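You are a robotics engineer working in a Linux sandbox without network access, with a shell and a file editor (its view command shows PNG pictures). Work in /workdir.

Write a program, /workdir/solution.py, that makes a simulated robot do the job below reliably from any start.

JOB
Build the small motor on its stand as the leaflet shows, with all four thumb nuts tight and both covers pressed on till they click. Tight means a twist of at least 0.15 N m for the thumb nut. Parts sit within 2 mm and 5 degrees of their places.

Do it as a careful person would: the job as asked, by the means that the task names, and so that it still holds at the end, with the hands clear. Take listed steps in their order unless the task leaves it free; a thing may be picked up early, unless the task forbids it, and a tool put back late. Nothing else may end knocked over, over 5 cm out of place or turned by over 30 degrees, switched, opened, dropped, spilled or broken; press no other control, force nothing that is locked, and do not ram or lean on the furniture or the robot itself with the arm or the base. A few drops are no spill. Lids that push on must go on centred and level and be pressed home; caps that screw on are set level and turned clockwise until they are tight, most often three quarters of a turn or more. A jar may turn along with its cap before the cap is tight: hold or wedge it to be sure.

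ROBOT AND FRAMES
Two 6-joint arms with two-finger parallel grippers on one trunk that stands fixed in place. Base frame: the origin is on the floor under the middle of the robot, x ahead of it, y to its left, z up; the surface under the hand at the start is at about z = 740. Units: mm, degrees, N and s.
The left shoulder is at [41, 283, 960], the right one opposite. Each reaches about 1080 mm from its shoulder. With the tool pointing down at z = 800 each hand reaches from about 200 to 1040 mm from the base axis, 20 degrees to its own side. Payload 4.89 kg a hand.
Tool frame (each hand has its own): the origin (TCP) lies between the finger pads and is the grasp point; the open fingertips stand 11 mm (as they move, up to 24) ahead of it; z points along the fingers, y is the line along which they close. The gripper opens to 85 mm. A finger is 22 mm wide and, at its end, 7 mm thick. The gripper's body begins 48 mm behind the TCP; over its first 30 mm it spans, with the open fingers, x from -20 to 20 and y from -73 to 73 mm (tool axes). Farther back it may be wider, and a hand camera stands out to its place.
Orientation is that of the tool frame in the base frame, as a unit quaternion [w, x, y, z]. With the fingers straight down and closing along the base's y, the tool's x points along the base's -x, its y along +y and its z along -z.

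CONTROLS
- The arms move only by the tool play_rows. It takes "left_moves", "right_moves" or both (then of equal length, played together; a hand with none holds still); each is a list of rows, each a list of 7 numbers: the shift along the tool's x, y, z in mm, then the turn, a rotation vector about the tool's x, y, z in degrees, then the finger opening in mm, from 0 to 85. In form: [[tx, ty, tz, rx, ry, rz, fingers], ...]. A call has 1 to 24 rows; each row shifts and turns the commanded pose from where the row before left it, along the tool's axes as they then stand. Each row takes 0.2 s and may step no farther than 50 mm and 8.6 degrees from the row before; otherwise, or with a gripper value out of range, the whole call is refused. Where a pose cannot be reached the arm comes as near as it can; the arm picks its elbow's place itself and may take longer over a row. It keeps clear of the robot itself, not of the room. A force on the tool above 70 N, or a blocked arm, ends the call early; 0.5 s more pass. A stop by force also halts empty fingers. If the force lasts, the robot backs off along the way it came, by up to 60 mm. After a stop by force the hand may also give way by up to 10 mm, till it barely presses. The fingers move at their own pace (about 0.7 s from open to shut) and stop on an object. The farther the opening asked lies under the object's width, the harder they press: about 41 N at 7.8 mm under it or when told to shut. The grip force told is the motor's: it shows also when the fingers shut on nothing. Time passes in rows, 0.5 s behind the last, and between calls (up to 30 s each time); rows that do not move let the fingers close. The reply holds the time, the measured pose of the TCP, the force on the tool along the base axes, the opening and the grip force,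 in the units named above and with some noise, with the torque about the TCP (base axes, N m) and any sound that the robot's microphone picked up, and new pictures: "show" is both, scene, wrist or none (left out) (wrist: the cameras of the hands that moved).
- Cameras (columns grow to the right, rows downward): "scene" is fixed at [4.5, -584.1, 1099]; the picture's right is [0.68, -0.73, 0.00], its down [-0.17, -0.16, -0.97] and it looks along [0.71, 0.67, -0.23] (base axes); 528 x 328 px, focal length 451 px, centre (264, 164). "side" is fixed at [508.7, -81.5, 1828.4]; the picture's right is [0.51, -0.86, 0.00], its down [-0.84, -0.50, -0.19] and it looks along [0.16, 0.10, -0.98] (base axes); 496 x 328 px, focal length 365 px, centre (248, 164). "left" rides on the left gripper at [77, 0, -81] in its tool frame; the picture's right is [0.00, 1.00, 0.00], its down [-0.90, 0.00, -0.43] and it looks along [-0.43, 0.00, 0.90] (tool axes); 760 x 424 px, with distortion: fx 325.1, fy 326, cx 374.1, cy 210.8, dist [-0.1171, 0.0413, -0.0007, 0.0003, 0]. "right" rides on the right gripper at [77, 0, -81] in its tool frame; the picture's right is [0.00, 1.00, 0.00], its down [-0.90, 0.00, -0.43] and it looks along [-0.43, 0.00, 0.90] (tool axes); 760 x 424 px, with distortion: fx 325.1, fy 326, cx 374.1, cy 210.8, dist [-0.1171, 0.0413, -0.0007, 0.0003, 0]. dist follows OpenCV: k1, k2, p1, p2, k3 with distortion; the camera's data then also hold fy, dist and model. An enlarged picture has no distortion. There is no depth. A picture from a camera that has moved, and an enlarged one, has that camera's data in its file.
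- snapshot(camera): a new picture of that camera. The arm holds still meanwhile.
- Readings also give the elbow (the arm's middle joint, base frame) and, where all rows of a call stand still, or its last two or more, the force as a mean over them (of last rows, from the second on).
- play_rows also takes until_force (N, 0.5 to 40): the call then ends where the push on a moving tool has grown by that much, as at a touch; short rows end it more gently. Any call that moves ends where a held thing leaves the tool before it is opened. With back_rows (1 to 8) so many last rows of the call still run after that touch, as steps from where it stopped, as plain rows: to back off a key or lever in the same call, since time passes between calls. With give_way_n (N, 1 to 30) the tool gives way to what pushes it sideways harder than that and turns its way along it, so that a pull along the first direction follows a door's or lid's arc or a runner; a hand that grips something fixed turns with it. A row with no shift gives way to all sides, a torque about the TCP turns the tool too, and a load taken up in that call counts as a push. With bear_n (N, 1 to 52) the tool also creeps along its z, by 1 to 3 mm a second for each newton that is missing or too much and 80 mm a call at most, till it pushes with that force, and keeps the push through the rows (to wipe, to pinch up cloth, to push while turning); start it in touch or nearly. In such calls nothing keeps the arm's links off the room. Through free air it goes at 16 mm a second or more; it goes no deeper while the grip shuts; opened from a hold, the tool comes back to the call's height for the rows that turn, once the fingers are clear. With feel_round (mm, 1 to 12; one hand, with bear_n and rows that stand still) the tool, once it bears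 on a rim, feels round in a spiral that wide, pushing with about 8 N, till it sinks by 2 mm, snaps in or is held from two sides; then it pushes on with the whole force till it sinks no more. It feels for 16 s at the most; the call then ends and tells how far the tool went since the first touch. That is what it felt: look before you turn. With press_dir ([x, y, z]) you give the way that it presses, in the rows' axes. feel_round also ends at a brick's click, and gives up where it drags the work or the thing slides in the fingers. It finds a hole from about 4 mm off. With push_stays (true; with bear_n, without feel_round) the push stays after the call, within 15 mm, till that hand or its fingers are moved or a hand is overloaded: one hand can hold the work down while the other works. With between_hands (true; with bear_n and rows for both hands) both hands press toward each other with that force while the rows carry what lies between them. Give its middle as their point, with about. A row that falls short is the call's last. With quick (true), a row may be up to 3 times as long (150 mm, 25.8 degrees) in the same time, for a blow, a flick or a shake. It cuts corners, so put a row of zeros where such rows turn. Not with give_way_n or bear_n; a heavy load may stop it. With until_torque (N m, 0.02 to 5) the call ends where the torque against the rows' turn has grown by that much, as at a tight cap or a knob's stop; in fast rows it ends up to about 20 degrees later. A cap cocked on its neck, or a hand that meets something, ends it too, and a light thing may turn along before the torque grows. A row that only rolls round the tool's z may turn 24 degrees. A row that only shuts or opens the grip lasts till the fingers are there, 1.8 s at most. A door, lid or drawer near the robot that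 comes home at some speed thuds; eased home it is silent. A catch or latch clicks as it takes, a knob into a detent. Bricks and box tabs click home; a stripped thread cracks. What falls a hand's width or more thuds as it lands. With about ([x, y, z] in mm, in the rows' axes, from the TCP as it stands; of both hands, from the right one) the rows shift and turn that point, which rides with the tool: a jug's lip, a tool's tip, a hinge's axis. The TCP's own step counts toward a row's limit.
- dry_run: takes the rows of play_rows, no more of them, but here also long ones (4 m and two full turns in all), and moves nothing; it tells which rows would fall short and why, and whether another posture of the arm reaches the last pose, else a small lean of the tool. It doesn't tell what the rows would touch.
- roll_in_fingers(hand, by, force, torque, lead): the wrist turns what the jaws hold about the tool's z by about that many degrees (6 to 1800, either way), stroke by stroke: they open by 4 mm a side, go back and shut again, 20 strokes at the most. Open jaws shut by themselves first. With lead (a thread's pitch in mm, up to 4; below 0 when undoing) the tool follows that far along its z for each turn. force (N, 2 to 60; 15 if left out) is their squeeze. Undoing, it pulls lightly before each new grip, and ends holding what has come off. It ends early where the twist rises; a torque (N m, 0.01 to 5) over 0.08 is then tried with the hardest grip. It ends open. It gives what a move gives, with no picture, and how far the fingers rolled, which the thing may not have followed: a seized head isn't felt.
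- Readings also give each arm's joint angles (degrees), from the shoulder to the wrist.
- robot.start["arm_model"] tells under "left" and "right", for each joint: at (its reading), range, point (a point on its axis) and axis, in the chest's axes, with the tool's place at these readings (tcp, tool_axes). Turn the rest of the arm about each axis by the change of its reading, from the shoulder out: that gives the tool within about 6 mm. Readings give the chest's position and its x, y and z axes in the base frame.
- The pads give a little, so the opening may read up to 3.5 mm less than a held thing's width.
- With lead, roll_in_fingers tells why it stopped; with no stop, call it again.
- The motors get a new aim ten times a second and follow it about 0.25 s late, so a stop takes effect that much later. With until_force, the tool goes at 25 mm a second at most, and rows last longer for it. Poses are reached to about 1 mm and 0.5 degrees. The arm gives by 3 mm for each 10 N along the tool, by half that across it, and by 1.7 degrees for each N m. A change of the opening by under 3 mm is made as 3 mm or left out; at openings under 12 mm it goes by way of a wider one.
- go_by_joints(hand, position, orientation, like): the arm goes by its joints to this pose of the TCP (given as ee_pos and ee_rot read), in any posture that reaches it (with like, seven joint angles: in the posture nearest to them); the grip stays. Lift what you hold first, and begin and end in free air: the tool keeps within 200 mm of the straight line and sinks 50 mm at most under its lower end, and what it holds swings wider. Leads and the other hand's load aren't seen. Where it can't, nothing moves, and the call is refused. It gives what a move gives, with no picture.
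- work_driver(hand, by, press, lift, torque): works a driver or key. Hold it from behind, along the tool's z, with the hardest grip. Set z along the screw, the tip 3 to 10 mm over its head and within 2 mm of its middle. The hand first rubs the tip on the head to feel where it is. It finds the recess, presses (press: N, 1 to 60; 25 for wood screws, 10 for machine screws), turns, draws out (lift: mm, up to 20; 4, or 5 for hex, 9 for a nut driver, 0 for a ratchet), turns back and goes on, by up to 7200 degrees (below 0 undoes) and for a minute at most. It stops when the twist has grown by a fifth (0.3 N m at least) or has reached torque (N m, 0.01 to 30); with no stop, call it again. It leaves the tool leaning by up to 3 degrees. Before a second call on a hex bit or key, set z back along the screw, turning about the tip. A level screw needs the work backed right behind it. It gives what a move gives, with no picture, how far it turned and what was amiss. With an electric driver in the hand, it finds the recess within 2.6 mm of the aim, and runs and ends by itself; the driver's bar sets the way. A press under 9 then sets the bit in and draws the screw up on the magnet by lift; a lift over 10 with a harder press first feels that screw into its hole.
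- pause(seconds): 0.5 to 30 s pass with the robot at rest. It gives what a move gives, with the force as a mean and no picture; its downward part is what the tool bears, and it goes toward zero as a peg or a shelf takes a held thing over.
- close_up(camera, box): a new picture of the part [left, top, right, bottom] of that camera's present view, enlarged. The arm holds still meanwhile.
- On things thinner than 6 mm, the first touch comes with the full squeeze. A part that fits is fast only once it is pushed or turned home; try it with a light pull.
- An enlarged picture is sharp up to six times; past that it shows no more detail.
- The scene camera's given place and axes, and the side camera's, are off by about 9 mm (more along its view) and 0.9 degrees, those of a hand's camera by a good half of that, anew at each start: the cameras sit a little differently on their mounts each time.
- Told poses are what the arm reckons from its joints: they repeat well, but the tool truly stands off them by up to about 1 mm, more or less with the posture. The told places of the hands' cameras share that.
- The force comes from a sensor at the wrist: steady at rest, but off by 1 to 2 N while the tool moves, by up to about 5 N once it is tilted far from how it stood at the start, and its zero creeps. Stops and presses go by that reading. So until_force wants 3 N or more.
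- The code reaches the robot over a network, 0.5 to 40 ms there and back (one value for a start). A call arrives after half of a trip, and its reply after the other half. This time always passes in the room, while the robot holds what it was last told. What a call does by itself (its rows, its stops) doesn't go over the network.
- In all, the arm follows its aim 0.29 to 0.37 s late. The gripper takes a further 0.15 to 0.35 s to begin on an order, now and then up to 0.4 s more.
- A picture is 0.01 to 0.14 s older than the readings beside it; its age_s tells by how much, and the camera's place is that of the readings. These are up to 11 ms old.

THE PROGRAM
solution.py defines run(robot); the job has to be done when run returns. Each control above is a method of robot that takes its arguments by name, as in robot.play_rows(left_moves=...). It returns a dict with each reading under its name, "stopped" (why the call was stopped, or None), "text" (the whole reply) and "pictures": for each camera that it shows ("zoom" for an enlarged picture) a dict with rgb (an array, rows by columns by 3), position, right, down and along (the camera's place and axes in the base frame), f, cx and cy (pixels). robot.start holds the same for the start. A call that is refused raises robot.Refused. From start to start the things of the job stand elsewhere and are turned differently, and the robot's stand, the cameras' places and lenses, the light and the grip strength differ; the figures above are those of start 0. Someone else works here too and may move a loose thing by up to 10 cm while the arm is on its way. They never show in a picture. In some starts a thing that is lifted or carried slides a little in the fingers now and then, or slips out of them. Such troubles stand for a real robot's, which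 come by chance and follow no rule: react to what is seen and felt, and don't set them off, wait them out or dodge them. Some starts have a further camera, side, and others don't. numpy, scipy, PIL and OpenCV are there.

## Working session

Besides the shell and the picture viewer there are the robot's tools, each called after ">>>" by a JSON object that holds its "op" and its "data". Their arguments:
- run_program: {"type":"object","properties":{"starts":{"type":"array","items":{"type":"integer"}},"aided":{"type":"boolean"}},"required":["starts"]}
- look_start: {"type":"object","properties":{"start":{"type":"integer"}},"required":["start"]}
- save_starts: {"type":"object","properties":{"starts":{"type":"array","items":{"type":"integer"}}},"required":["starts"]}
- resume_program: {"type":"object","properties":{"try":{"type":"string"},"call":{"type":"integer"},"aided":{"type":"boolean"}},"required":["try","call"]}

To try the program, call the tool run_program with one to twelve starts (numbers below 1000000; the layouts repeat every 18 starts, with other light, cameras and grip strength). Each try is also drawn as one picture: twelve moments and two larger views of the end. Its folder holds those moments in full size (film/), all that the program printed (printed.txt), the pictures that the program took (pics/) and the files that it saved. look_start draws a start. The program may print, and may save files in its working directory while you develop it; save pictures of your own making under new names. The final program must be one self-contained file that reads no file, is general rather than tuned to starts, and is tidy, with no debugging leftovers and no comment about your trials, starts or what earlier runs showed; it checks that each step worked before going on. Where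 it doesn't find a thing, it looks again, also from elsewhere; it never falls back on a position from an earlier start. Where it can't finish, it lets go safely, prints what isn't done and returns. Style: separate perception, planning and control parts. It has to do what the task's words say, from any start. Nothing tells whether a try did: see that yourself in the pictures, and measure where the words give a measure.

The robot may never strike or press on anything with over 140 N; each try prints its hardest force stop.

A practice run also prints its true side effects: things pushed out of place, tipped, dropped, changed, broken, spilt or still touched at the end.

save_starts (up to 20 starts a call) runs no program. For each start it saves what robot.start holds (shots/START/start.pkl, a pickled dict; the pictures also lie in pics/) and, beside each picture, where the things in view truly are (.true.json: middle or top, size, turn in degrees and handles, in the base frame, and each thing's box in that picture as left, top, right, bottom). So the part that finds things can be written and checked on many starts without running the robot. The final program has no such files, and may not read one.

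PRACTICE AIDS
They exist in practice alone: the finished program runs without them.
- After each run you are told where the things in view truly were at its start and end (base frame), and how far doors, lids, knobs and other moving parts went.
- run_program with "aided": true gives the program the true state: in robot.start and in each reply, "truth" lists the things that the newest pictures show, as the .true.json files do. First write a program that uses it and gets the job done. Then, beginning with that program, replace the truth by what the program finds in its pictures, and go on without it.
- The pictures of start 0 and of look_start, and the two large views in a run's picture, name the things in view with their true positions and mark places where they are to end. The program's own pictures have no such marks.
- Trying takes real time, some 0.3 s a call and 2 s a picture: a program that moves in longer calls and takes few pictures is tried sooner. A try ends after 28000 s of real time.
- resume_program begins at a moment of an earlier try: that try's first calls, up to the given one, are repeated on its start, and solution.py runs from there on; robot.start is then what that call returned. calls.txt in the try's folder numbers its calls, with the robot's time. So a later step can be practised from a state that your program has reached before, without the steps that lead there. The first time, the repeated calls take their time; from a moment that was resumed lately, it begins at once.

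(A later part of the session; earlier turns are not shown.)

```bash
cd /workdir && cat dev/src/70_build.py
```

```text
# =================================================================================================
# The job: building the motor
# =================================================================================================

NUDGES = [(0, 0), (0, 0), (0.8, 0), (-0.8, 0), (0, 0.8), (0, -0.8)]  # aims tried in turn for a part that catches
NUT_SEATS = [seat for seat in SEATS if seat.kind is NUT]
NUT_TRAVEL = 4.75  # from the start of its thread to where a nut bears
ROUNDS = [(0.1, 10.0), (0.23, 4.0)]  # the nuts are tightened crosswise: N m, and degrees a row
MOST_MOVES = 24  # of parts, to fill one seat


class Builder(Scout):
    def __init__(self, robot):
        super().__init__(robot)
        self.mishaps = (Trouble, robot.Refused, ValueError)
        self.chance = np.random.default_rng(0)
        self.moves = 0  # made for the seat at hand
        self.to_do = []  # (what it is, how often it is tried, the step, its details)
        for seat in SEATS:
            self.to_do.append((f"fit the {seat.kind.name}", 12, self.fill, (seat,)))
            if seat is NUT_SEATS[-1]:
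                self.to_do += [("tighten the thumb nuts", 8, self.tighten, (nut, twist, step))
                               for twist, step in ROUNDS for nut in NUT_SEATS]

    # ---- taking a part and putting it down

    def close_in(self, plan):
        """Brings the open fingers down round a part, looking at it on the way; returns its pose."""
        grip, kind = plan.grip, plan.part.kind
        arm = self.hover(grip.side, grip.over(plan.source), grip.opening)
        pose = plan.source.raised(arm.level - TABLE_Z)
        for margin, reach, least in ((30, 5.0, 0.4), (12, 2.0, 0.3)):
            if arm.faces(pose.apply(kind.middle)):
                view = among(arm.look_at(hull(kind, pose), margin), self.bench.obstacles(plan.part))
                fit = fit_on_bench([view], kind, pose, reach)
                note(" on bench", fit.pose, fit.support, fit.count)
                if fit.support < (least if plan.part.stands else 0.7 * least):
                    raise Trouble("it isn't where it was")
                pose = fit.pose
            if arm.above(grip.over(pose)) > 3:
                arm.descend(grip.over(pose), max(75 - kind.height, 20))
        if grip.opening - grip.width < 8:
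            arm.settle(grip.over(pose))
        arm.move(grip.tool(pose), step=5, rest=0, until_force=6)
        return pose

    def pick(self, plan):
        note("plan", plan.part.kind, "FITS" if plan.fits else "LAYS", plan.grip.side, "lean", plan.grip.lean, "width", plan.grip.width, "depth", plan.grip.depth, "tilt", plan.source.tilt, plan.goal.tilt, plan.grip.tool(plan.source), plan.grip.tool(plan.goal), plan.cost)
        try:
            self.arms[plan.grip.side].grasp(plan.grip, self.close_in(plan), plan.part.stands)
        except Trouble:
            self.bench.letdowns.append(plan.part.middle)
            raise
        finally:
            self.bench.loose.remove(plan.part)

    def carry(self, goal):
        """Lifts the load over all that stands about and brings it above the goal."""
        arm, grip = self.arm, self.arm.load.grip
        arm.move(grip.aloft(arm.tool @ grip.held), grip.aloft(goal), step=30)
        return self.see_load()

    def let_go(self):
        self.arm.set_opening(self.arm.width + 8)
        self.arm.rise()

    def set_down(self, goal):
        """Lays the load on the bench; if it has been turned over or has slid on the way, looks how it lies now.

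        Where it touches early, another place is tried once; after that it is taken to hang lower than it seemed.
        """
        arm, load, bench = self.arm, self.arm.load, self.bench
        self.carry(goal)
        goal = laid(load.grip, goal.R, vec(*goal.apply(load.kind.middle)[:2], arm.level))
        tool, middle = load.grip.tool(goal), goal.apply(load.kind.middle)
        arm.touch_down(tool)
        note(" set down", arm.tool.p - tool.p, arm.force)
        if arm.above(tool) > (16 if load.doubtful else 4):
            load.doubtful = True
            bench.letdowns.append(middle)
            raise Trouble("something was in the way")
        self.let_go()
        if max(goal.tilt, load.source.tilt) < 1 and not load.doubtful:
            bench.loose.append(Part(load.kind, upright((*goal.p[:2], TABLE_Z), goal.yaw), 1.0))
        elif not self.inspect(load.kind, middle, up=goal.R[:, 2] + UP / 3 if load.kind is NUT else UP):
            self.seek(middle)

    def put_away(self):
        """Frees the hand: lays the load down at a free place, or else where it came from."""
        load, bench = self.arm.load, self.bench
        goal = plan_laying(load.grip, load.source.R, self.arm.tool @ load.grip.held, bench.stand, bench.obstacles(),
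                           lambda pose: not bench.letdowns_near(pose.p, 50))
        self.set_down(goal or load.source)

    def hand_over(self, plan):
        """Holds the load out to the other hand, which turns it the rest of the way and lays it down."""
        giver, taker, back = self.arm, self.arms[plan.taker.side], Pose(-90 * UP)
        out = plan.grip.tool(plan.goal)
        plumb = Pose(out.p, hand_down(hand_yaw(out.R)))
        giver.move(plan.grip.aloft(giver.tool @ plan.grip.held), plumb, out, step=30)
        self.see_load()
        pose = (giver.tool @ plan.grip.held).shifted(taker.stand.p - giver.stand.p)
        tool, taker.opening = plan.taker.tool(pose), plan.taker.opening
        try:
            taker.move(tool @ back, tool @ Pose(-22 * UP))
            taker.settle(tool @ Pose(-22 * UP), 1.0)
            taker.move(tool, step=3, until_force=6)
            taker.grasp(plan.taker, pose, False)
            giver.set_opening(giver.width + 14)
            self.arm = taker
        finally:
            idle = giver if self.arm is taker else taker
            idle.move(idle.tool @ back, step=15)
            self.park(idle)
        taker.move(plumb, step=30)
        taker.load.source = plan.taker.kind.around(plan.part.middle, plumb.R @ plan.taker.held.R)
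        self.put_away()

    # ---- bringing a part to its seat

    def put_in(self, seat, yaw):
        """Brings the load to its seat and feels it home; returns False for a nut that slides past its thread."""
        arm, grip, stand = self.arm, self.arm.load.grip, self.arm.stand
        slid = self.carry(seat.pose(stand, yaw))
        for attempt, nudge in enumerate(NUDGES):
            if slid and stance_cost(grip, seat.pose(self.bench.stand, yaw).raised(seat.rest), self.bench.obstacles(),
                                    min(grip.width + 8, 85), least=0.5) is None:
                raise Trouble("it has slid in the fingers")
            if attempt == 0:
                stand = self.see_motor(stand)
            arm.descend(grip.tool(seat.pose(stand, yaw)).raised(seat.entry + 10), 25)
            slid = self.see_load()
            stand = self.see_motor(stand)
            tool = grip.tool(seat.pose(stand, yaw)).shifted((*nudge, 0))
            checkpoint(self, "over " + seat.kind.name)
            arm.move(tool.raised(seat.entry + 2.5), step=6, rest=0, until_force=6)
            arm.settle(tool.raised(seat.entry + 2.5))
            note(" above", arm.tool.p - tool.p, arm.force)
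            home = arm.slide_home(tool, seat, feel_round=seat.firm and attempt > 0)
            if home or (seat.kind is NUT and arm.above(tool) < seat.rest):
                return home
            arm.shift(UP * (seat.entry + 10 - arm.above(tool)), 8)
        raise Trouble("it doesn't go home")

    def move_part(self, seat):
        """Moves one part: into the seat, or to the bench where that has to be done first."""
        bench = self.bench
        plan = plan_move(seat, bench, lambda: self.chance.random() * 2 * np.clip(self.moves - 3, 0, 6))
        if plan is None:
            part = bench.likeliest(seat.kind)[0]
            bench.loose.remove(part)
            bench.letdowns.append(part.middle)
            self.seek(part.middle)
            return
        self.pick(plan)
        if plan.fits:
            home = self.put_in(seat, plan.goal.yaw - seat.pose(bench.stand).yaw)
            bench.fitted.append(seat)
            self.let_go()
            checkpoint(self, "let go " + seat.kind.name)
            if home:
                self.verify(seat)
            else:
                note("REJECT nut")
                bench.reject(seat)
        elif plan.taker:
            self.hand_over(plan)
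        else:
            self.set_down(plan.goal)

    def place(self, seat):
        bench = self.bench
        while seat not in bench.fitted:
            self.moves += 1
            checkpoint(self, "move " + seat.kind.name)
            if self.moves > MOST_MOVES:
                raise Stuck(f"the {seat.kind.name} can't be brought to its place")
            if bench.likeliest(seat.kind):
                self.move_part(seat)
            else:
                self.seek(self.arm.tool.p, patience=6, least=0.35)
                if seat not in bench.fitted and not bench.likeliest(seat.kind):
                    raise Stuck(f"the {seat.kind.name} isn't to be found")

    # ---- pressing and screwing

    def press_on(self, seat, limit):
        """Presses on a part's top with shut fingers; returns how far above its place it went."""
        bench = self.bench
        plan = plan_press(seat.pose(bench.stand).raised(seat.kind.height), self.sides(), bench.obstacles(seat))
        if plan is None:
            raise Trouble("no hand can press on it")
        grip, top = plan
        arm = self.hover(grip.side, grip.tool(top).raised(8), 0.0)
        tool = grip.tool(top.shifted(self.see_motor(arm.stand).p - bench.stand.p))
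        arm.descend(tool.raised(seat.rest + 6), 15)
        height = arm.press(limit).p[2] - tool.p[2]
        note(" pressed to", height)
        arm.rise()
        return height

    def press_lid(self):
        """One finger presses the lid on while the other holds the loose end shield down."""
        plan = plan_lid_press(self.bench.stand, self.sides())
        if plan is None:
            raise Trouble("no hand can press on it")
        side, yaw, lean = plan
        stand = self.arms[side].stand
        tool = lid_press_pose(stand, yaw, lean)
        arm = self.hover(side, tool, 85.0)
        arm.descend(tool.raised(10), 15)
        arm.press(66, stand.apply(0.66 * LID_POINT + 0.34 * RIM_POINT))
        arm.rise()
        note(" shield", fit_motor(arm.look_at(stand.apply(MOTOR_BOUNDS), 8), self.bench.fitted, stand, (3, 1, 2, 1, 4, 1)))

    def snap_on(self, seat):
        snaps = sum(arm.snaps for arm in self.arms.values())
        if seat.kind is LID:
            self.press_lid()
        else:
            self.press_on(seat, 55)
        height = self.see_seated(seat)
        if sum(arm.snaps for arm in self.arms.values()) == snaps and (height is None or height > 0.8):
            raise Trouble("it didn't click")

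    def over_nut(self, seat):
        """Brings open fingers round a nut, at the beginning of their swing."""
        bench = self.bench
        stroke = plan_stroke(seat.pose(bench.stand).p, self.sides(), bench.obstacles(seat))
        if stroke is None:
            raise Trouble("no hand can turn it")
        note(" stroke", stroke.grip.side, stroke.grip.lean, stroke.first, stroke.last)
        grip, stand = stroke.grip, self.arms[stroke.grip.side].stand
        arm = self.hover(grip.side, grip.tool(upright(seat.pose(stand).p, stroke.first)).raised(12), grip.width + 9)
        place = seat.pose(self.see_motor(stand))
        tool = grip.tool(upright(place.p, stroke.first))
        arm.descend(tool, 14)
        arm.settle(tool, 0.3, 8)
        return stroke, place

    def run_down(self, seat):
        """Turns a nut down till it nearly bears; one that bore alone would tip the end shield."""
        (stroke, place), gap = self.over_nut(seat), NUT_TRAVEL
        for _ in range(3):
            bears = self.arm.screw(stroke, 360 * (gap - 0.5) / PITCH, 24.0, 0.1, hard=False)
            seen = nut_gap(self.arm.look_at(hull(NUT, place.raised(1)), 8), place)
            if bears or seen is None or seen < 1.0:
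                break
            gap = min(seen, NUT_TRAVEL)
        self.arm.rise()
        if seen is not None and seen > 1.8:
            raise Trouble("it doesn't run down its thread")

    def tighten(self, seat, twist, step):
        if seat not in self.bench.fitted:
            self.fill(seat)
        stroke, place = self.over_nut(seat)
        tight = self.arm.screw(stroke, 720, step, twist, hard=True)
        note(" gap", nut_gap(self.arm.look_at(hull(NUT, place), 8), place))
        if not tight and self.arm.comes_off():
            self.bench.reject(seat)
        self.arm.rise()
        if not tight:
            raise Trouble("it doesn't get tight")

    # ---- the whole job

    def fill(self, seat):
        """Brings a part to its seat and does what it needs there."""
        if seat in self.bench.fitted:
            self.look_from(self.arm.side, seat.middle(self.bench.stand), 980)
            self.verify(seat)
        self.place(seat)
        if seat.kind in (LID, COVER):
            self.snap_on(seat)
        elif seat.kind is NUT:
            self.run_down(seat)
        elif seat.kind is BEARING and not seat.firm and self.press_on(seat, 15) > 2:
            raise Trouble("it sticks")

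    def recover(self):
        """After a trouble: frees the hand and looks at how things now stand."""
        spot = self.arm.tool.p
        if self.arm.load:
            self.put_away()
        elif self.arm.opening < self.arm.width:
            self.let_go()
        self.seek(spot)

    def persist(self, tries, step, *details):
        """Does a step, and again after a trouble."""
        self.moves, self.bench.letdowns = 0, []
        for attempt in range(tries):
            try:
                if attempt:
                    self.recover()
                return step(*details)
            except self.mishaps as mishap:
                note("TROUBLE", details[0].kind, mishap, "at", self.arm.tool.p, "" if isinstance(mishap, Trouble) else traceback.format_exc())
                checkpoint(self, "trouble")
                trouble = mishap
        raise Stuck(trouble)

    def build(self):
        self.get_ready()
        checkpoint(self, "ready")
        while self.to_do:
            _, tries, step, details = self.to_do[0]
            self.persist(tries, step, *details)
            checkpoint(self, "done " + self.to_do[0][0])
            self.to_do.pop(0)

    def withdraw(self):
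        """Lays down what the hand may hold and takes both hands out of the way."""
        for _ in range(3):
            with contextlib.suppress(*self.mishaps):
                if self.arm.load:
                    self.put_away()
                for arm in self.arms.values():
                    self.park(arm)
                return


def run(robot):
    builder = Builder(robot)
    try:
        builder.build()
        print("The motor is built.")
    except (Stuck, *builder.mishaps) as trouble:
        print(f"Stopped: {trouble}. Not done: {', '.join(dict.fromkeys(step[0] for step in builder.to_do))}.")
    builder.withdraw()
```

```bash
cd /workdir && ls runs/030_start52 | grep -v '^p0\|^ck_' ; grep -n -i "stopped\b.*force\|70 N\|above 70" runs/030_start52/replies.txt | cut -c1-400 | head; cat dev/rep.py; cat dev/dbg.py; cat dev/x12.py; cat dev/smoke.py
```

```text
calls.txt
film
film.png
log.txt
p1001.cam
p1001.jpg
p1003.cam
p1003.jpg
p1004.cam
p1004.jpg
p1006.cam
p1006.jpg
p1007.cam
p1007.jpg
p1017.cam
p1017.jpg
p1018.cam
p1018.jpg
p1020.cam
p1020.jpg
p1023.cam
p1023.jpg
p1026.cam
p1026.jpg
p1028.cam
p1028.jpg
p1029.cam
p1029.jpg
p1031.cam
p1031.jpg
p1032.cam
p1032.jpg
p1046.cam
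p1046.jpg
p1047.cam
p1047.jpg
p1051.cam
p1051.jpg
p1059.cam
p1059.jpg
p1060.cam
p1060.jpg
printed.txt
replies.txt
solution.py
608:    stopped in row 9 (left hand): the force on the tool changed by as much as was asked; the commanded pose now lies on the row's line, as far along as the tool got
1105:    stopped in row 4 (left hand): the force on the tool changed by as much as was asked; the commanded pose now lies on the row's line, as far along as the tool got
1136:    stopped in row 2 (left hand): the force on the tool changed by as much as was asked; the commanded pose now lies on the row's line, as far along as the tool got
1216:    stopped in row 4 (left hand): the force on the tool changed by as much as was asked; the commanded pose now lies on the row's line, as far along as the tool got
1621:    stopped in row 9 (left hand): the force on the tool changed by as much as was asked; the commanded pose now lies on the row's line, as far along as the tool got
1698:    stops so far: 1, the hardest at 70 N
1699:    stopped in row 1 (left hand): the force on the tool passed its limit at 70 N (the readings are from after the stop); the commanded pose is now the measured one
1715:    stops so far: 1, the hardest at 70 N
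1732:    stops so far: 1, the hardest at 70 N
1755:    stops so far: 1, the hardest at 70 N
import sys,re
run,a,b=sys.argv[1],int(sys.argv[2]),int(sys.argv[3])
txt=open(f'runs/{run}/replies.txt').read()
for blk in re.split(r'\n(?=\[\d+\] )',txt):
    m=re.match(r'\[(\d+)\] (.*)',blk)
    if not m or not a<=int(m[1])<=b: continue
    head=m[2]; side='left' if 'left' in head else 'right'
    g=lambda k:(re.search(rf'{side}_{k}: (.*)',blk) or [0,''])[1]
    t=(re.search(r' t: (.*)',blk) or [0,''])[1]
    extra=[l.strip() for l in blk.split('\n')[1:] if not re.match(r'\s*(t:|left_|right_|left joints|right joints|chest)',l) and l.strip()]
    head=re.sub(r'\s+',' ',head).replace('play_rows ','').replace('_moves','')
    print(m[1],t,head[:90],'|',g('ee_pos'),'F',g('ft_force'),'T',g('wrist_torque'),'w',g('width'),'g',g('grasp_force'),(' '.join(extra))[:int(sys.argv[4]) if len(sys.argv)>4 else 110])
import pickle, io, base64, time, zlib, traceback
np.set_printoptions(precision=2,suppress=True,linewidth=200)
_LOG=[]; _CALLS=[0]; _T0=time.time(); _REC=[]; _B=[None]
def _fmt(x):
    if isinstance(x,Pose): return f"<{x.p} r{turn_vector(x.R) if x.R[2,2]>0 else turn_vector(x.R@hand_down().T)}>"
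    if isinstance(x,(float,np.floating)): return f"{x:.2f}"
    if isinstance(x,(list,tuple)): return '('+' '.join(map(_fmt,x))+')'
    if isinstance(x,Kind): return x.name
    return str(x)
def note(*a):
    with open('log.txt','a') as f: f.write(f"[{_CALLS[0]}] "+' '.join(map(_fmt,a))+'\n')
def _named(): return {**{('k',k.name):k for k in KINDS+[POST]},**{('s',i):s for i,s in enumerate(SEATS)}}
class _P(pickle.Pickler):
    def persistent_id(self,o):
        if isinstance(o,_Robot): return ('robot',)
        if isinstance(o,type) and o.__name__=='Refused': return ('refused',)
        if isinstance(o,(Kind,Seat)):
            for k,v in _named().items():
                if v is o: return k
        if isinstance(o,np.ndarray) and o.size>100000: return ('img',o.shape)
class _U(pickle.Unpickler):
    def persistent_load(self,k): return self.robot if k[0]=='robot' else self.robot.Refused if k[0]=='refused' else np.zeros(k[1],'u1') if k[0]=='img' else _named()[k]
    def find_class(self,m,n): return globals()[n] if n in globals() and not m.startswith('numpy') else super().find_class(m,n)
def checkpoint(b,name):
    import sys,types
    m=sys.modules.get(Pose.__module__)
    if m is None or getattr(m,'Pose',None) is not Pose:
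        m=types.ModuleType(Pose.__module__); m.__dict__.update(globals()); sys.modules[Pose.__module__]=m
    f=io.BytesIO(); _P(f).dump((_CALLS[0],b)); open(f'ck_{_CALLS[0]:04d}.pkl','wb').write(zlib.compress(f.getvalue()))
    note('CHECKPOINT',name,'real',time.time()-_T0,'cpu',time.process_time())
class _Robot:
    def __init__(s,r): s._r=r; s.start=r.start; s.Refused=r.Refused
    def __getattr__(s,n):
        f=getattr(s._r,n)
        def call(**k):
            t0=time.time(); r=f(**k); _CALLS[0]+=1
            with open('replies.txt','a') as o:
                o.write(f"[{_CALLS[0]}] {n} real={time.time()-t0:.1f} "+' '.join(f"{a}={(str(len(v))+'x'+str(np.round(np.sum(v,0)[:6],2))+str(v[-1][6])) if a.endswith('moves') else v}" for a,v in k.items())+'\n'+'\n'.join('    '+l for l in r.get('text','').splitlines() if not any(w in l for w in('joint angles','elbow','chest')))+'\n')
            for c,p in (r.get('pictures') or {}).items():
                cv2.imwrite(f'p{_CALLS[0]:04d}.jpg',p['rgb'][...,::-1],[1,94,cv2.IMWRITE_JPEG_SAMPLING_FACTOR,cv2.IMWRITE_JPEG_SAMPLING_FACTOR_444]); _REC.append(0)
                pickle.dump({**{a:b for a,b in p.items() if a!='rgb'},'truth':r.get('truth')},open(f'p{_CALLS[0]:04d}.cam','wb'))
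            return r
        return call
def run(robot):
    r=_Robot(robot)
    if CK:
        u=_U(io.BytesIO(zlib.decompress(base64.b64decode(CK)))); u.robot=r; _CALLS[0],b=u.load()
    else: b=Builder(r)
    try: main(b)
    except Exception: note(traceback.format_exc()); print(traceback.format_exc()[-1500:])
    note('END real',time.time()-_T0,'cpu',time.process_time())
def main(b): b.build()
# the whole job as it is; in some starts a third round checks that the nuts stay tight
_ck=checkpoint
class _Late(Exception): pass
def checkpoint(b,name):
    _ck(b,name)
    if time.time()-_T0>LIMIT*60: raise _Late()
def main(b):
    if b.bench.stand is None and int(abs(b.arms['left'].robot.start['left_ee_pos'][0])*10+.5)%3==0:
        b.to_do[-2:-2]=[('check',1,b.tighten,(nut,0.17,3.0)) for nut in NUT_SEATS]
    try:
        b.build(); print('built')
    except Stuck as e:
        note('STUCK',b.to_do[0][0],e); print('STUCK',b.to_do[0][0],e)
    b.withdraw()
LIMIT=190
"""runs solution.py against a robot that stops at its first call"""
import pickle,os,tempfile,sys
class First(BaseException): pass
class R:
    start=pickle.load(open('/workdir/shots/0/start.pkl','rb'))
    class Refused(Exception): pass
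    def __getattr__(s,n):
        def f(**k): raise First(n)
        return f
g={'__name__':'solution'}; src=open('/workdir/solution.py').read(); os.chdir(tempfile.mkdtemp())
import types; m=types.ModuleType('solution'); sys.modules['solution']=m
exec(compile(src,'solution.py','exec'),m.__dict__)
try: m.run(R()); print('NO CALL MADE')
except First as e: print('first call ok:',e)
```

```bash
cd /workdir && du -sh runs/021* runs/022* runs/026* runs/027* -c | tail -1; du -sh shots pics v dev; du -shc runs/029* | tail -1; du -shc runs/030* | tail -1
```

```text
501M	total
76M	shots
4.0K	pics
1.1M	v
1.3M	dev
281M	total
306M	total
```

```bash
cd /workdir && sed -n 1685,1720p runs/030_start52/replies.txt | cut -c1-260; grep -n "press" runs/030_start52/log.txt | head -30 | cut -c1-200; cat runs/030_start52/printed.txt
```

```text
    left_ee_rot: [-0.077, 0.703, 0.703, -0.079]
    left_ft_force: [-0.2, 2.4, 3.1]
    left_wrist_torque: [-0.18, -0.02, 0.09]
    left_width: 85.5
    left_grasp_force: 0.4
    right_ee_pos: [560.4, -641.4, 998.5]
    right_ee_rot: [0.0, 0.0, 1.0, 0.001]
    right_ft_force: [-0.6, 0.6, -0.3]
    right_wrist_torque: [-0.09, -0.05, -0.01]
    right_width: 85.3
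    right_grasp_force: 0.0
    left joints allow a turn about the tool's z of: [100.0, -250.0]
    heard: snap
    stops so far: 1, the hardest at 70 N
    stopped in row 1 (left hand): the force on the tool passed its limit at 70 N (the readings are from after the stop); the commanded pose is now the measured one
[164] play_rows real=3.8 left_moves=3x[ -0.28  -5.3  -19.1    1.19   0.     0.  ]85.0
    t: 297.4
    left_ee_pos: [826.3, 49.1, 829.8]
    left_ee_rot: [-0.084, 0.702, 0.702, -0.084]
    left_ft_force: [0.0, 0.4, 0.9]
    left_wrist_torque: [-0.06, -0.04, 0.03]
    left_width: 85.3
    left_grasp_force: 0.0
    right_ee_pos: [560.7, -641.5, 998.4]
    right_ee_rot: [-0.001, 0.0, 1.0, 0.001]
    right_ft_force: [-0.3, -0.1, -0.7]
    right_wrist_torque: [0.0, -0.03, -0.02]
    right_width: 85.3
    right_grasp_force: 0.1
    left joints allow a turn about the tool's z of: [100.0, -250.0]
    stops so far: 1, the hardest at 70 N
[165] play_rows real=2.6 left_moves=4x[  0.   -23.03 -94.84   0.     0.     0.  ]85.0
    t: 298.8
    left_ee_pos: [824.0, 50.0, 903.1]
    left_ee_rot: [-0.082, 0.702, 0.702, -0.083]
    left_ft_force: [0.3, 0.2, 0.5]
102:[158]    press [0.4 1.  0.6] [-0.13  0.04  0.01] [824.2   49.36 813.9 ] 0
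103:[159]    press [2.6 1.  5.4] [-0.12  0.05  0.03] [824.9   49.26 812.9 ] 0
104:[160]    press [ 1.6 -0.9 12.6] [-0.12  0.22 -0.01] [825.1   49.26 812.5 ] 0
105:[161]    press [ 2.6  0.3 18.6] [-0.09  0.37 -0.01] [825.4   49.46 812.5 ] 0
106:[162]    press [-0.4  1.4 25.8] [-0.14  0.65  0.  ] [825.7   49.36 812.2 ] 0
107:[163]    press [0.2 3.  2.1] [-0.27  0.07  0.08] [826.6   49.96 812.  ] 1
131:[199]    press [-0.3 -0.6  1.3] [ 0.08 -0.04  0.02] [849.13  50.06 818.72] 0
132:[200]    press [-1.7  0.5  8. ] [0.03 0.06 0.  ] [849.23  50.06 818.62] 0
133:[201]    press [-1.6  1.6 14.1] [0.11 0.03 0.  ] [849.23  50.06 818.62] 0
134:[202]  pressed to -0.10
563:[1053]    press [-0.5 -0.4  1.8] [ 0.06 -0.05  0.  ] [849.12  49.82 917.52] 0
564:[1054]    press [-0.8 -0.1  7.2] [ 0.03 -0.03  0.  ] [849.12  49.82 917.22] 0
565:[1055]    press [-1.4  0.1 14.3] [0.07 0.03 0.02] [849.02  49.82 917.02] 0
566:[1056]    press [-2.8  0.6 20. ] [0.07 0.04 0.02] [848.52  49.82 915.92] 1
567:[1057]  pressed to -0.28
built
```

```bash
cd /workdir && cat dev/src/45_rescue.py dev/src/36_fallen.py
```

```text
# =================================================================================================
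# Planning: parts that have fallen or are hard to get at, and the choice of the next move
# =================================================================================================

BEARINGS = [(0, 25, -25, 45), (120, 95, 70, 45), (-120, -95, -70, -45)]  # one view of a fallen part from each group


def plan_view(side, point, radius, bearings, obstacles):
    """A pose of the open hand from which its camera sees a thing slantwise, along one of these bearings."""
    hand = Shape([], hand_solids(85.0)[:9])
    for bearing, distance, aside in itertools.product(bearings, (200.0, 150.0, 90.0), (0, 75, -75, 45, -45)):
        eye = point - turn(z=bearing) @ (distance, 0, 0)
        R = hand_down(bearing + aside)
        tool = Pose((*(eye - R @ CAMERA_MOUNT.p)[:2], max(HOVER_Z, point[2] + 130)), R)
        if abs(bearing + aside) < 125 and reaches(side, tool, 10) and clearance(side, tool, 85, obstacles) > 12:
            ray = tool.apply(CAMERA_MOUNT.p) - point
            sight = point + UP * 4 + unit(ray) * np.arange(radius, np.linalg.norm(ray) - 30, 4.0)[:, None]
            if all(shape.distance(pose.local(sight)).min() > 3 for shape, pose in obstacles + [(hand, tool)]):
                return tool
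    return None


def pinches(kind, pose, cramped):
    """(the hand's yaw, the width, a point between the pads) for each way to take a part as it lies."""
    axis = pose.R[:, 2]
    if pose.tilt < 40 or kind is SHIELD:
        widths, height = (kind.widths[0], kind.widths[-1], np.inf), kind.height - kind.depth / 2.5
    else:
        widths, height = np.where([1, 1, kind is not WHEEL], kind.size, np.inf), WAISTS.get(kind, kind.height / 2)
        height = kind.height - height if kind is NUT and pose.tilt > 140 else height
    if kind.period:
        lines = zip(pose.R.T, widths)
    elif abs(axis[2]) > 0.93:
        lines = [(turn(z=yaw)[:, 1], widths[0]) for yaw in range(0, 180, 20)]
    else:
        lines = [(unit(np.cross(axis, UP)), widths[0]), (axis, widths[2])]
    for (across, width), flip in itertools.product(lines, (1, -1)):
        if abs(across[2]) < 0.4 and width < 83:
            yaw, by_ends = np.degrees(np.arctan2(-flip * across[0], flip * across[1])), abs(across @ axis) > 0.7
            point = pose.apply(kind.middle if by_ends else UP * height)
            yield yaw, float(width), point
            if cramped and (by_ends or kind in BOXES):
                yield yaw, float(width), vec(*point[:2], kind.highest(pose) - 4)


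# Where a pad may bear: how far toward its lower side, and how far behind its tip.
PAD_SPOTS = [(0, 10), (0, 6), (4, 6), (4, 3.5), (6, 3), (6, 1.5), (0, 2.5), (7, 5), (-7, 5), (-7, 2)]
RESCUE_LEANS = (-56, -48, -40, -30, -20, -10, 0, 10, 20, 30, 42)
RESCUE_WAYS = ((True, False), (False, False), (False, True))  # whether the part is swung up; whether any hold will do


def leaning_grips(side, kind, pose, pinch, lean):
    """The grips on a part with the hand leant so far that keep the pads off the ground, the deepest first."""
    (yaw, width, point), R = pinch, hand_down(pinch[0], lean)
    for aside, depth in PAD_SPOTS if reaches(side, Pose(point, R), -10) else ():
        tool = Pose(point - R @ vec(-aside if lean < 0 else aside, 0, fingertip(width) - depth), R)
        if (lowest_of_hand(tool, width) > kind.lowest(pose) + 1.6
                and kind.shape.distance(pose.local(tool.apply(hand_points(round(width + 4))))).min() > 1):
            yield Grip(side, lean, tool.inverse() @ pose, width, 2 * depth, kind), abs(aside) / 4 - depth / 3


def laid(grip, R, spot):
    """The pose in which a held part, turned by R, is let go over a spot: as low as it and the fingers can go."""
    pose = grip.kind.around(spot, R)
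    return pose.raised(spot[2] - min(grip.kind.lowest(pose), lowest_of_hand(grip.tool(pose), grip.width) - 1.5))


def swings(kind, pose, yaw):
    """(cost, angle): how far the hand may swing a part toward upright; one that is nearly so falls on its foot."""
    forward, across = (turn(z=yaw).T @ pose.R[:, 2])[:2]
    angle = np.degrees(np.arctan2(forward, pose.R[2, 2]))
    if abs(across) > 0.4 or pose.tilt < 1:
        return []
    if abs(angle) > 145:
        return [(0.0, angle - 90 * np.sign(angle)), (0.0, angle - 270 * np.sign(angle))]
    left = 0.0 if kind in (ROTOR, STATOR, SHIELD) else 0.45 * np.degrees(np.arctan2(min(kind.size[:2]), kind.height))
    return [(0.0, angle)] + ([(left / 8, angle - np.sign(angle) * left)] if 0 < left < abs(angle) else [])


def rescue_grips(part, obstacles, swung=True, cramped=False, room=1.0, whim=lambda: 0.0):
    """(cost, grip, the part's pose, its axes at the end) for the grips that can take a part, and swing it up."""
    kind, options = part.kind, []
    poses = [part.pose] + [upended(kind, part.pose)] * bool(kind in EITHER_WAY_UP and part.pose.tilt > 60)
    for pose, side, lean in itertools.product(poses, SIDES, RESCUE_LEANS[2:] if cramped else RESCUE_LEANS):
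        for pinch in pinches(kind, pose, cramped):
            angles = [(cost, angle) for cost, angle in (swings(kind, pose, pinch[0]) if swung else [(0.0, 0.0)])
                      if -57 < lean + angle < 44]
            grips = itertools.islice(leaning_grips(side, kind, pose, pinch, lean), None if cramped else 1)
            for (grip, poor), (cost, angle) in itertools.product(grips if angles else (), angles):
                R = hand_down(0, lean + angle) @ grip.held.R
                drop = kind.lowest(laid(grip, R, np.zeros(3)))
                cost += poor + drop + (lean ** 2 + (lean + angle) ** 2) / 900 + whim()
                options += [(cost, grip, pose, R), (cost + 3, replace(grip, play=7.0), pose, R)]
    for cost, grip, pose, R in sorted(options, key=lambda option: option[0]):
        stance = stance_cost(grip, pose, obstacles, grip.opening, least=room)
        if stance is not None:
            yield cost + stance / 3, grip, pose, R


def plan_laying(grip, R, start, stand, obstacles, suits=lambda goal: True):
    """Where and how turned to lay down a held part that comes from the start; None if there is no room."""
    kind = grip.kind
    radius = kind.radius if R[2, 2] > 0.8 else np.hypot(kind.radius, kind.height / 2)
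    for spot in free_spots(radius, (start.p + (stand.p[0] - 60, start.p[1], 0)) / 2, stand, obstacles, 12):
        goals = [laid(grip, turn(z=yaw) @ R, spot) for yaw in ANY_YAW[1::2]]
        costs = [stance_cost(grip, goal, obstacles, min(grip.width + 8, 85), least=4.0) for goal in goals]
        for _, k in sorted((cost, k) for k, cost in enumerate(costs) if cost is not None):
            if passable(grip.side, grip.aloft(start), grip.aloft(goals[k]), grip.width, obstacles) and suits(goals[k]):
                return goals[k]
    return None


def plan_handover(part, grips, takers, obstacles):
    """One hand takes a part with one of the grips and holds it out level; the other takes it from its far side."""
    plans = []
    for grip in grips:
        cost = stance_cost(grip, part.pose, obstacles, grip.opening)
        if cost is not None:
            sign = SIDES[grip.side]
            goal = Pose((630, -100 * sign, 1000), hand_down(-60 * sign, 90)) @ grip.held
            taker = max((other for other in takers if other.side != grip.side), key=lambda g: g.tool(goal).R[2, 0])
            plans.append(Plan(part, grip, part.pose, goal, cost, taker=taker))
    return min(plans, key=lambda plan: plan.cost, default=None)


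def shield_grips():
    """The grips on the rear end shield from its underside, between its bearing's seat and its edge; and by its boss."""
    under = [Grip(side, 0.0, Pose((0, aside, fingertip(31.0) - 11), turn(z=yaw)), 31.0, 8.0, SHIELD, aside=aside)
             for side, yaw, aside in itertools.product(SIDES, (0, 90, 180, 270), (-28.0, 28.0))]
    return under, [grip for side in SIDES for grip, _ in grips_on(SHIELD, side, 0.0, np.inf)]


def plan_rescue(part, stand, obstacles, wary=False, whim=lambda: 0.0):
    """A move that stands a part upright at a free place, or else lays it so that the next move can.

    If wary, any grip with room round the fingers goes before a tight one. The end shield is too wide to be swung up
    from upside down, so it goes from hand to hand.
    """
    def suits(goal):
        return goal.tilt < 40 or any(rescue_grips(Part(part.kind, goal), obstacles))

    if part.kind is SHIELD and part.pose.tilt > 100:
        return plan_handover(part, *shield_grips(), obstacles)
    for room, (swung, cramped) in itertools.product((3.5, 1.0) if wary else (1.0,), RESCUE_WAYS):
        options = itertools.islice(rescue_grips(part, obstacles, swung, cramped, room, whim), 12)
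        for cost, grip, source, R in sorted(options, key=lambda option: option[0])[:4]:
            goal = plan_laying(grip, R, source, stand, obstacles, suits)
            if goal:
                return Plan(part, grip, source, goal, cost)
    return None


def plan_move(seat, bench, whim):
    """The next move toward filling a seat, or None; whim varies the choice of grips.

    Fallen parts are stood up first. A part that is hard to reach is brought nearer, and room is made round one
    that no hand can take.
    """
    def snags(part):
        return bench.letdowns_near(part.middle, 15)

    def rescue(parts):
        return first_of(plan_rescue(part, bench.stand, bench.obstacles(part), snags(part) > 0, whim) for part in parts)

    def fitting(parts):
        plans = [plan_fitting(part, seat, bench.stand, bench.obstacles(part)) for part in parts]
        best = min(filter(None, plans), key=lambda plan: plan.cost, default=None)
        limit = np.inf if best is None or best.grip.lean > 22 else best.cost
        relays = (plan_relay(part, seat, bench.stand, bench.obstacles(part)) for part in parts if limit > 45)
        return first_of(relay for relay in relays if relay and relay.cost < limit) or best

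    wanted = bench.likeliest(seat.kind)
    standing = [part for part in wanted if part.stands]
    gaps = {other: min(np.linalg.norm(other.middle - part.middle) for part in wanted) - other.kind.radius
            for other in bench.loose if other not in wanted}
    neighbours = sorted((other for other, gap in gaps.items() if gap < 80), key=gaps.get)
    return (rescue([part for part in bench.loose if not part.stands])
            or fitting([part for part in standing if snags(part) < 2]) or rescue(standing + neighbours))


# =================================================================================================
# Perception: parts that have fallen
# =================================================================================================

def landing(view, pixel, things, height):
    """The point on a pixel's ray that is so high above the bench, or above what stands on it."""
    points = view.pose.p + unit(view.rays(pixel)) * np.arange(60.0, 1200.0)[:, None]
    room = np.min([shape.distance(pose.local(points - UP * height)) for shape, pose in things], axis=0)
    return points[np.argmax((room < 0) | (points[:, 2] < TABLE_Z + height))]


def odd_pixels(view, things):
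    """Marks what is neither the bench nor one of the known things."""
    colours, light = colour_map(view), colour_offsets(view)[2]
    solids = sorted(((solid, pose) for shape, pose in things for solid in shape.solids),
                    key=lambda thing: thing[1].apply(thing[0].hull())[:, 2].max())
    covered = np.zeros(colours.shape, np.uint8)
    for number, (solid, pose) in enumerate(solids, 2):
        paint(covered, view, pose.apply(solid.hull()), 1, int(2 * view.scale(pose.p)) + 1)
        if any(solid is other for other in PLAIN):
            top = frame(solid.half_x - 3, solid.half_y - 3, solid.high, solid.at, solid.corner, 8)[:, :3]
            paint(covered, view, pose.apply(top), number, 1)
    odd = (covered == 0) & (colours != MAT) & (bench_top(colours) > 0)
    for number in np.unique(covered[covered > 1]):
        face = covered == number
        odd |= face & (np.isin(colours, (GOLD, RED, GREEN, BLUE)) | (abs(light - np.median(light[face])) > 0.8))
    return odd & (colours != UNKNOWN)


def strays(view, things, kind):
    """The middles of the odd blobs in a picture that may be a part of this kind, the likeliest first."""
    scale = view.focal[0] / (view.pose.p[2] - TABLE_Z)
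    odd, colours = odd_pixels(view, things).astype(np.uint8), colour_map(view)
    for operation, size in ((cv2.MORPH_OPEN, 2.0), (cv2.MORPH_CLOSE, 3.0), (cv2.MORPH_OPEN, 4.0)):
        disc = cv2.getStructuringElement(cv2.MORPH_ELLIPSE, (int(size * scale) + 1,) * 2)
        odd = cv2.morphologyEx(odd, operation, disc)
    _, labels, stats, centres = cv2.connectedComponentsWithStats(odd)
    found = []
    for number, centre in enumerate(centres[1:], 1):
        size = np.sqrt(stats[number, cv2.CC_STAT_AREA]) / view.scale(view.on_level(centre, TABLE_Z)) / kind.bulk
        share = np.isin(colours[labels == number], kind.patches[0][1]).mean()
        if 0.4 < size < 1.9 and (share > 0.04 or kind is WHEEL):
            heights = [0.35 * kind.bulk] + [WAISTS[ROTOR]] * (kind is ROTOR)
            found += [(abs(np.log(size)) - share, landing(view, centre, things, height)) for height in heights]
    return [middle for _, middle in sorted(found, key=lambda f: f[0])]


def lies(kind):
    """The ways in which a part may come to rest, as turns from upright; most look much the same upside down."""
    if kind.period:
        return [turn(), turn(x=90), turn(x=180) if kind is SHIELD else turn(y=90)]
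    return [turn(y=tilt) for tilt in ((0, 124, 180) if kind is WHEEL else (0, 90))]


def sweep(view, shape, pose, shifts, step):
    """How well a shape's edges match the picture with its pose shifted by each of the shifts."""
    across = np.linalg.svd((pose.p - view.pose.p)[None])[2][1:]
    cells, back = np.unique(np.round(shifts @ across.T / step), axis=0, return_inverse=True)
    points, normals = edges_in_view(view, shape, pose)
    if len(points) < 12:
        return np.zeros(len(shifts))
    poses = [pose.shifted(step * cell @ across) for cell in cells]
    return edge_scores(view, points, normals, poses, 0.55 * step)[back.ravel()]


def best_shift(views, kind, pose, reach, step):
    """(score, pose) for the shift by up to so many mm at which a part's edges match all views best."""
    grid = np.mgrid[-reach:reach:0.7 * step, -reach:reach:0.7 * step, -13:13:0.7 * step].reshape(3, -1).T
    shifts = grid[np.linalg.norm(grid, axis=1) < reach]
    scores = sum(sweep(view, kind.shape, pose, shifts, step) for view in views)
    scores[kind.lowest(pose) + shifts[:, 2] < TABLE_Z - 2 - step / 2] = 0
    return scores.max(), pose.shifted(shifts[scores.argmax()])


def rough_poses(views, kind, middle, step):
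    """For each lie, the poses round a point whose edges match all views best."""
    swing = 110 * step / np.hypot(kind.radius, kind.height / 2)
    for lie in lies(kind):
        span = kind.period or 360.0 * (abs(lie[2, 2]) < 0.9)
        found = [best_shift(views, kind, kind.around(middle, turn(z=yaw) @ lie), 9 + kind.bulk / 4, step)
                 for yaw in np.linspace(0, span, int(span / swing) + 1, endpoint=False)]
        scores = np.array([score for score, _ in found])
        peaks = np.flatnonzero((scores >= np.roll(scores, 1)) & (scores >= np.roll(scores, -1)))
        yield from (found[k][1] for k in peaks[np.argsort(-scores[peaks])[:2]] if scores[k] > 0)


def leaning_poses(views, kind, pose, step):
    """The best matches among the poses that lean away from this one, as a part does that rests on another."""
    flat, middle = squared(pose.R, 2, kind.period), pose.apply(kind.middle)
    leans = [turn(*turn(z=way) @ (angle, 0, 0)) for angle in (15, 30, 45) for way in range(0, 360, 30)]
    found = [best_shift(views, kind, kind.around(middle, lean @ flat), 5 + kind.bulk / 8, step) for lean in leans]
    return [pose for _, pose in sorted(found, key=lambda f: -f[0])[:4]]


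def fit_freely(views, kind, guess, step):
    """Refines a part's place and lie."""
    middle = Pose(guess.apply(kind.middle))
    fit = fit_edges(lambda x: [(v, v.pose, kind.shape, middle.nudged(x) @ middle.inverse() @ guess) for v in views],
                    (3, 3, 3, 8, 8, 8), np.geomspace(1.5 * step, 0.6, 6))
    fit.pose = middle.nudged(fit.values) @ middle.inverse() @ guess
    return fit


def look_alikes(kind, pose):
    """The poses in which the part takes up about the same room as in this one."""
    turns = Rotation.create_group("O").as_matrix() if kind.period else [turn(), turn(x=180)]
    return [kind.around(pose.apply(kind.middle), pose.R @ R) for R in turns
            if np.abs(np.abs(R) @ kind.size - kind.size).max() < 3 and (R[:, 0].sum() > 0 or not kind.period)]


def marks_match(views, kind, pose):
    """How well the part's marks show where this pose puts them, up to 1; 0.4 if none would show."""
    matches = []
    for view, (points, normal, dark) in itertools.product(views, MARKS.get(kind, [])):
        points = pose.apply(points)
        facing = unit(view.pose.p - points.mean(0)) @ pose.R @ normal
        if facing > 0.2 and unhidden(view, points[::9], view.screens, 0.0).mean() > 0.8:
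            tones = read_pixels(view.tones(0.45 * view.scale(pose.p)), view.project(points))
            matches.append(max((tones[~dark].mean(0) - tones[dark].mean(0)) * dark.std() / (tones.std(0) + 0.05)))
    return np.mean(matches) if matches else 0.4


def fit_fallen(views, kind, middle, guesses=()):
    """How a part lies near a point, from views of it from several sides; None if there is nothing to fit."""
    step = np.clip(kind.bulk / 10, 1.3, 3.0)
    fits = [fit_freely(views, kind, pose, step) for pose in [*guesses, *rough_poses(views, kind, middle, step)]]
    best = max(fits, key=lambda f: f.support, default=None)
    if best and best.support < 0.52:
        leaning = [fit_freely(views, kind, pose, step) for pose in leaning_poses(views, kind, best.pose, step)]
        fits += [fit for fit in leaning if fit.support > max(best.support + 0.08, 0.48)]
    for fit in sorted(fits, key=lambda f: -f.support)[:2]:
        fits += [fit_freely(views, kind, pose, step / 2) for pose in look_alikes(kind, fit.pose)]
    return max(fits, key=lambda f: f.support + 0.7 * marks_match(views, kind, f.pose), default=None)


def convinces(fit, views, kind, least):
    """Whether a fit shows the part. The shiny rotor has faint edges, and the motor has many that match by chance."""
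    found = np.concatenate([colour_map(view)[silhouette(view, kind, fit.pose)] for view in views])
    in_colour = np.isin(found, kind.patches[0][1]).sum() > 0.12 * len(found)
    least += 0.08 * (kind.lowest(fit.pose) > TABLE_Z + 20) - 0.1 * (kind is ROTOR)
    return fit.support > (least if in_colour else 0.66)


def upended(kind, pose):
    return kind.around(pose.apply(kind.middle), pose.R @ turn(x=180))


def at_rest(kind, pose, stand, up):
    """A fitted pose made exact, where the part plainly lies on the bench or on the stand's base plate.

    A part whose ends look alike is taken to have its top toward up.
    """
    if kind in (*EITHER_WAY_UP, NUT) and pose.R[:, 2] @ up < 0:
        pose = upended(kind, pose)
    middle = pose.apply(kind.middle)
    on_plate = BASE_PLATE.distance(stand.local(middle) * (1, 1, 0) + UP * BASE_PLATE.high) <= 0.1
    level = stand.p[2] + BASE_PLATE.high if on_plate else TABLE_Z
    for guess in (kind.around(middle, squared(pose.R, 2, kind.period)), pose):
        if angle_between(guess.R, pose.R) < 8 and abs(kind.lowest(guess) - level) < 3:
            return guess.raised(level - kind.lowest(guess))
    return pose
```

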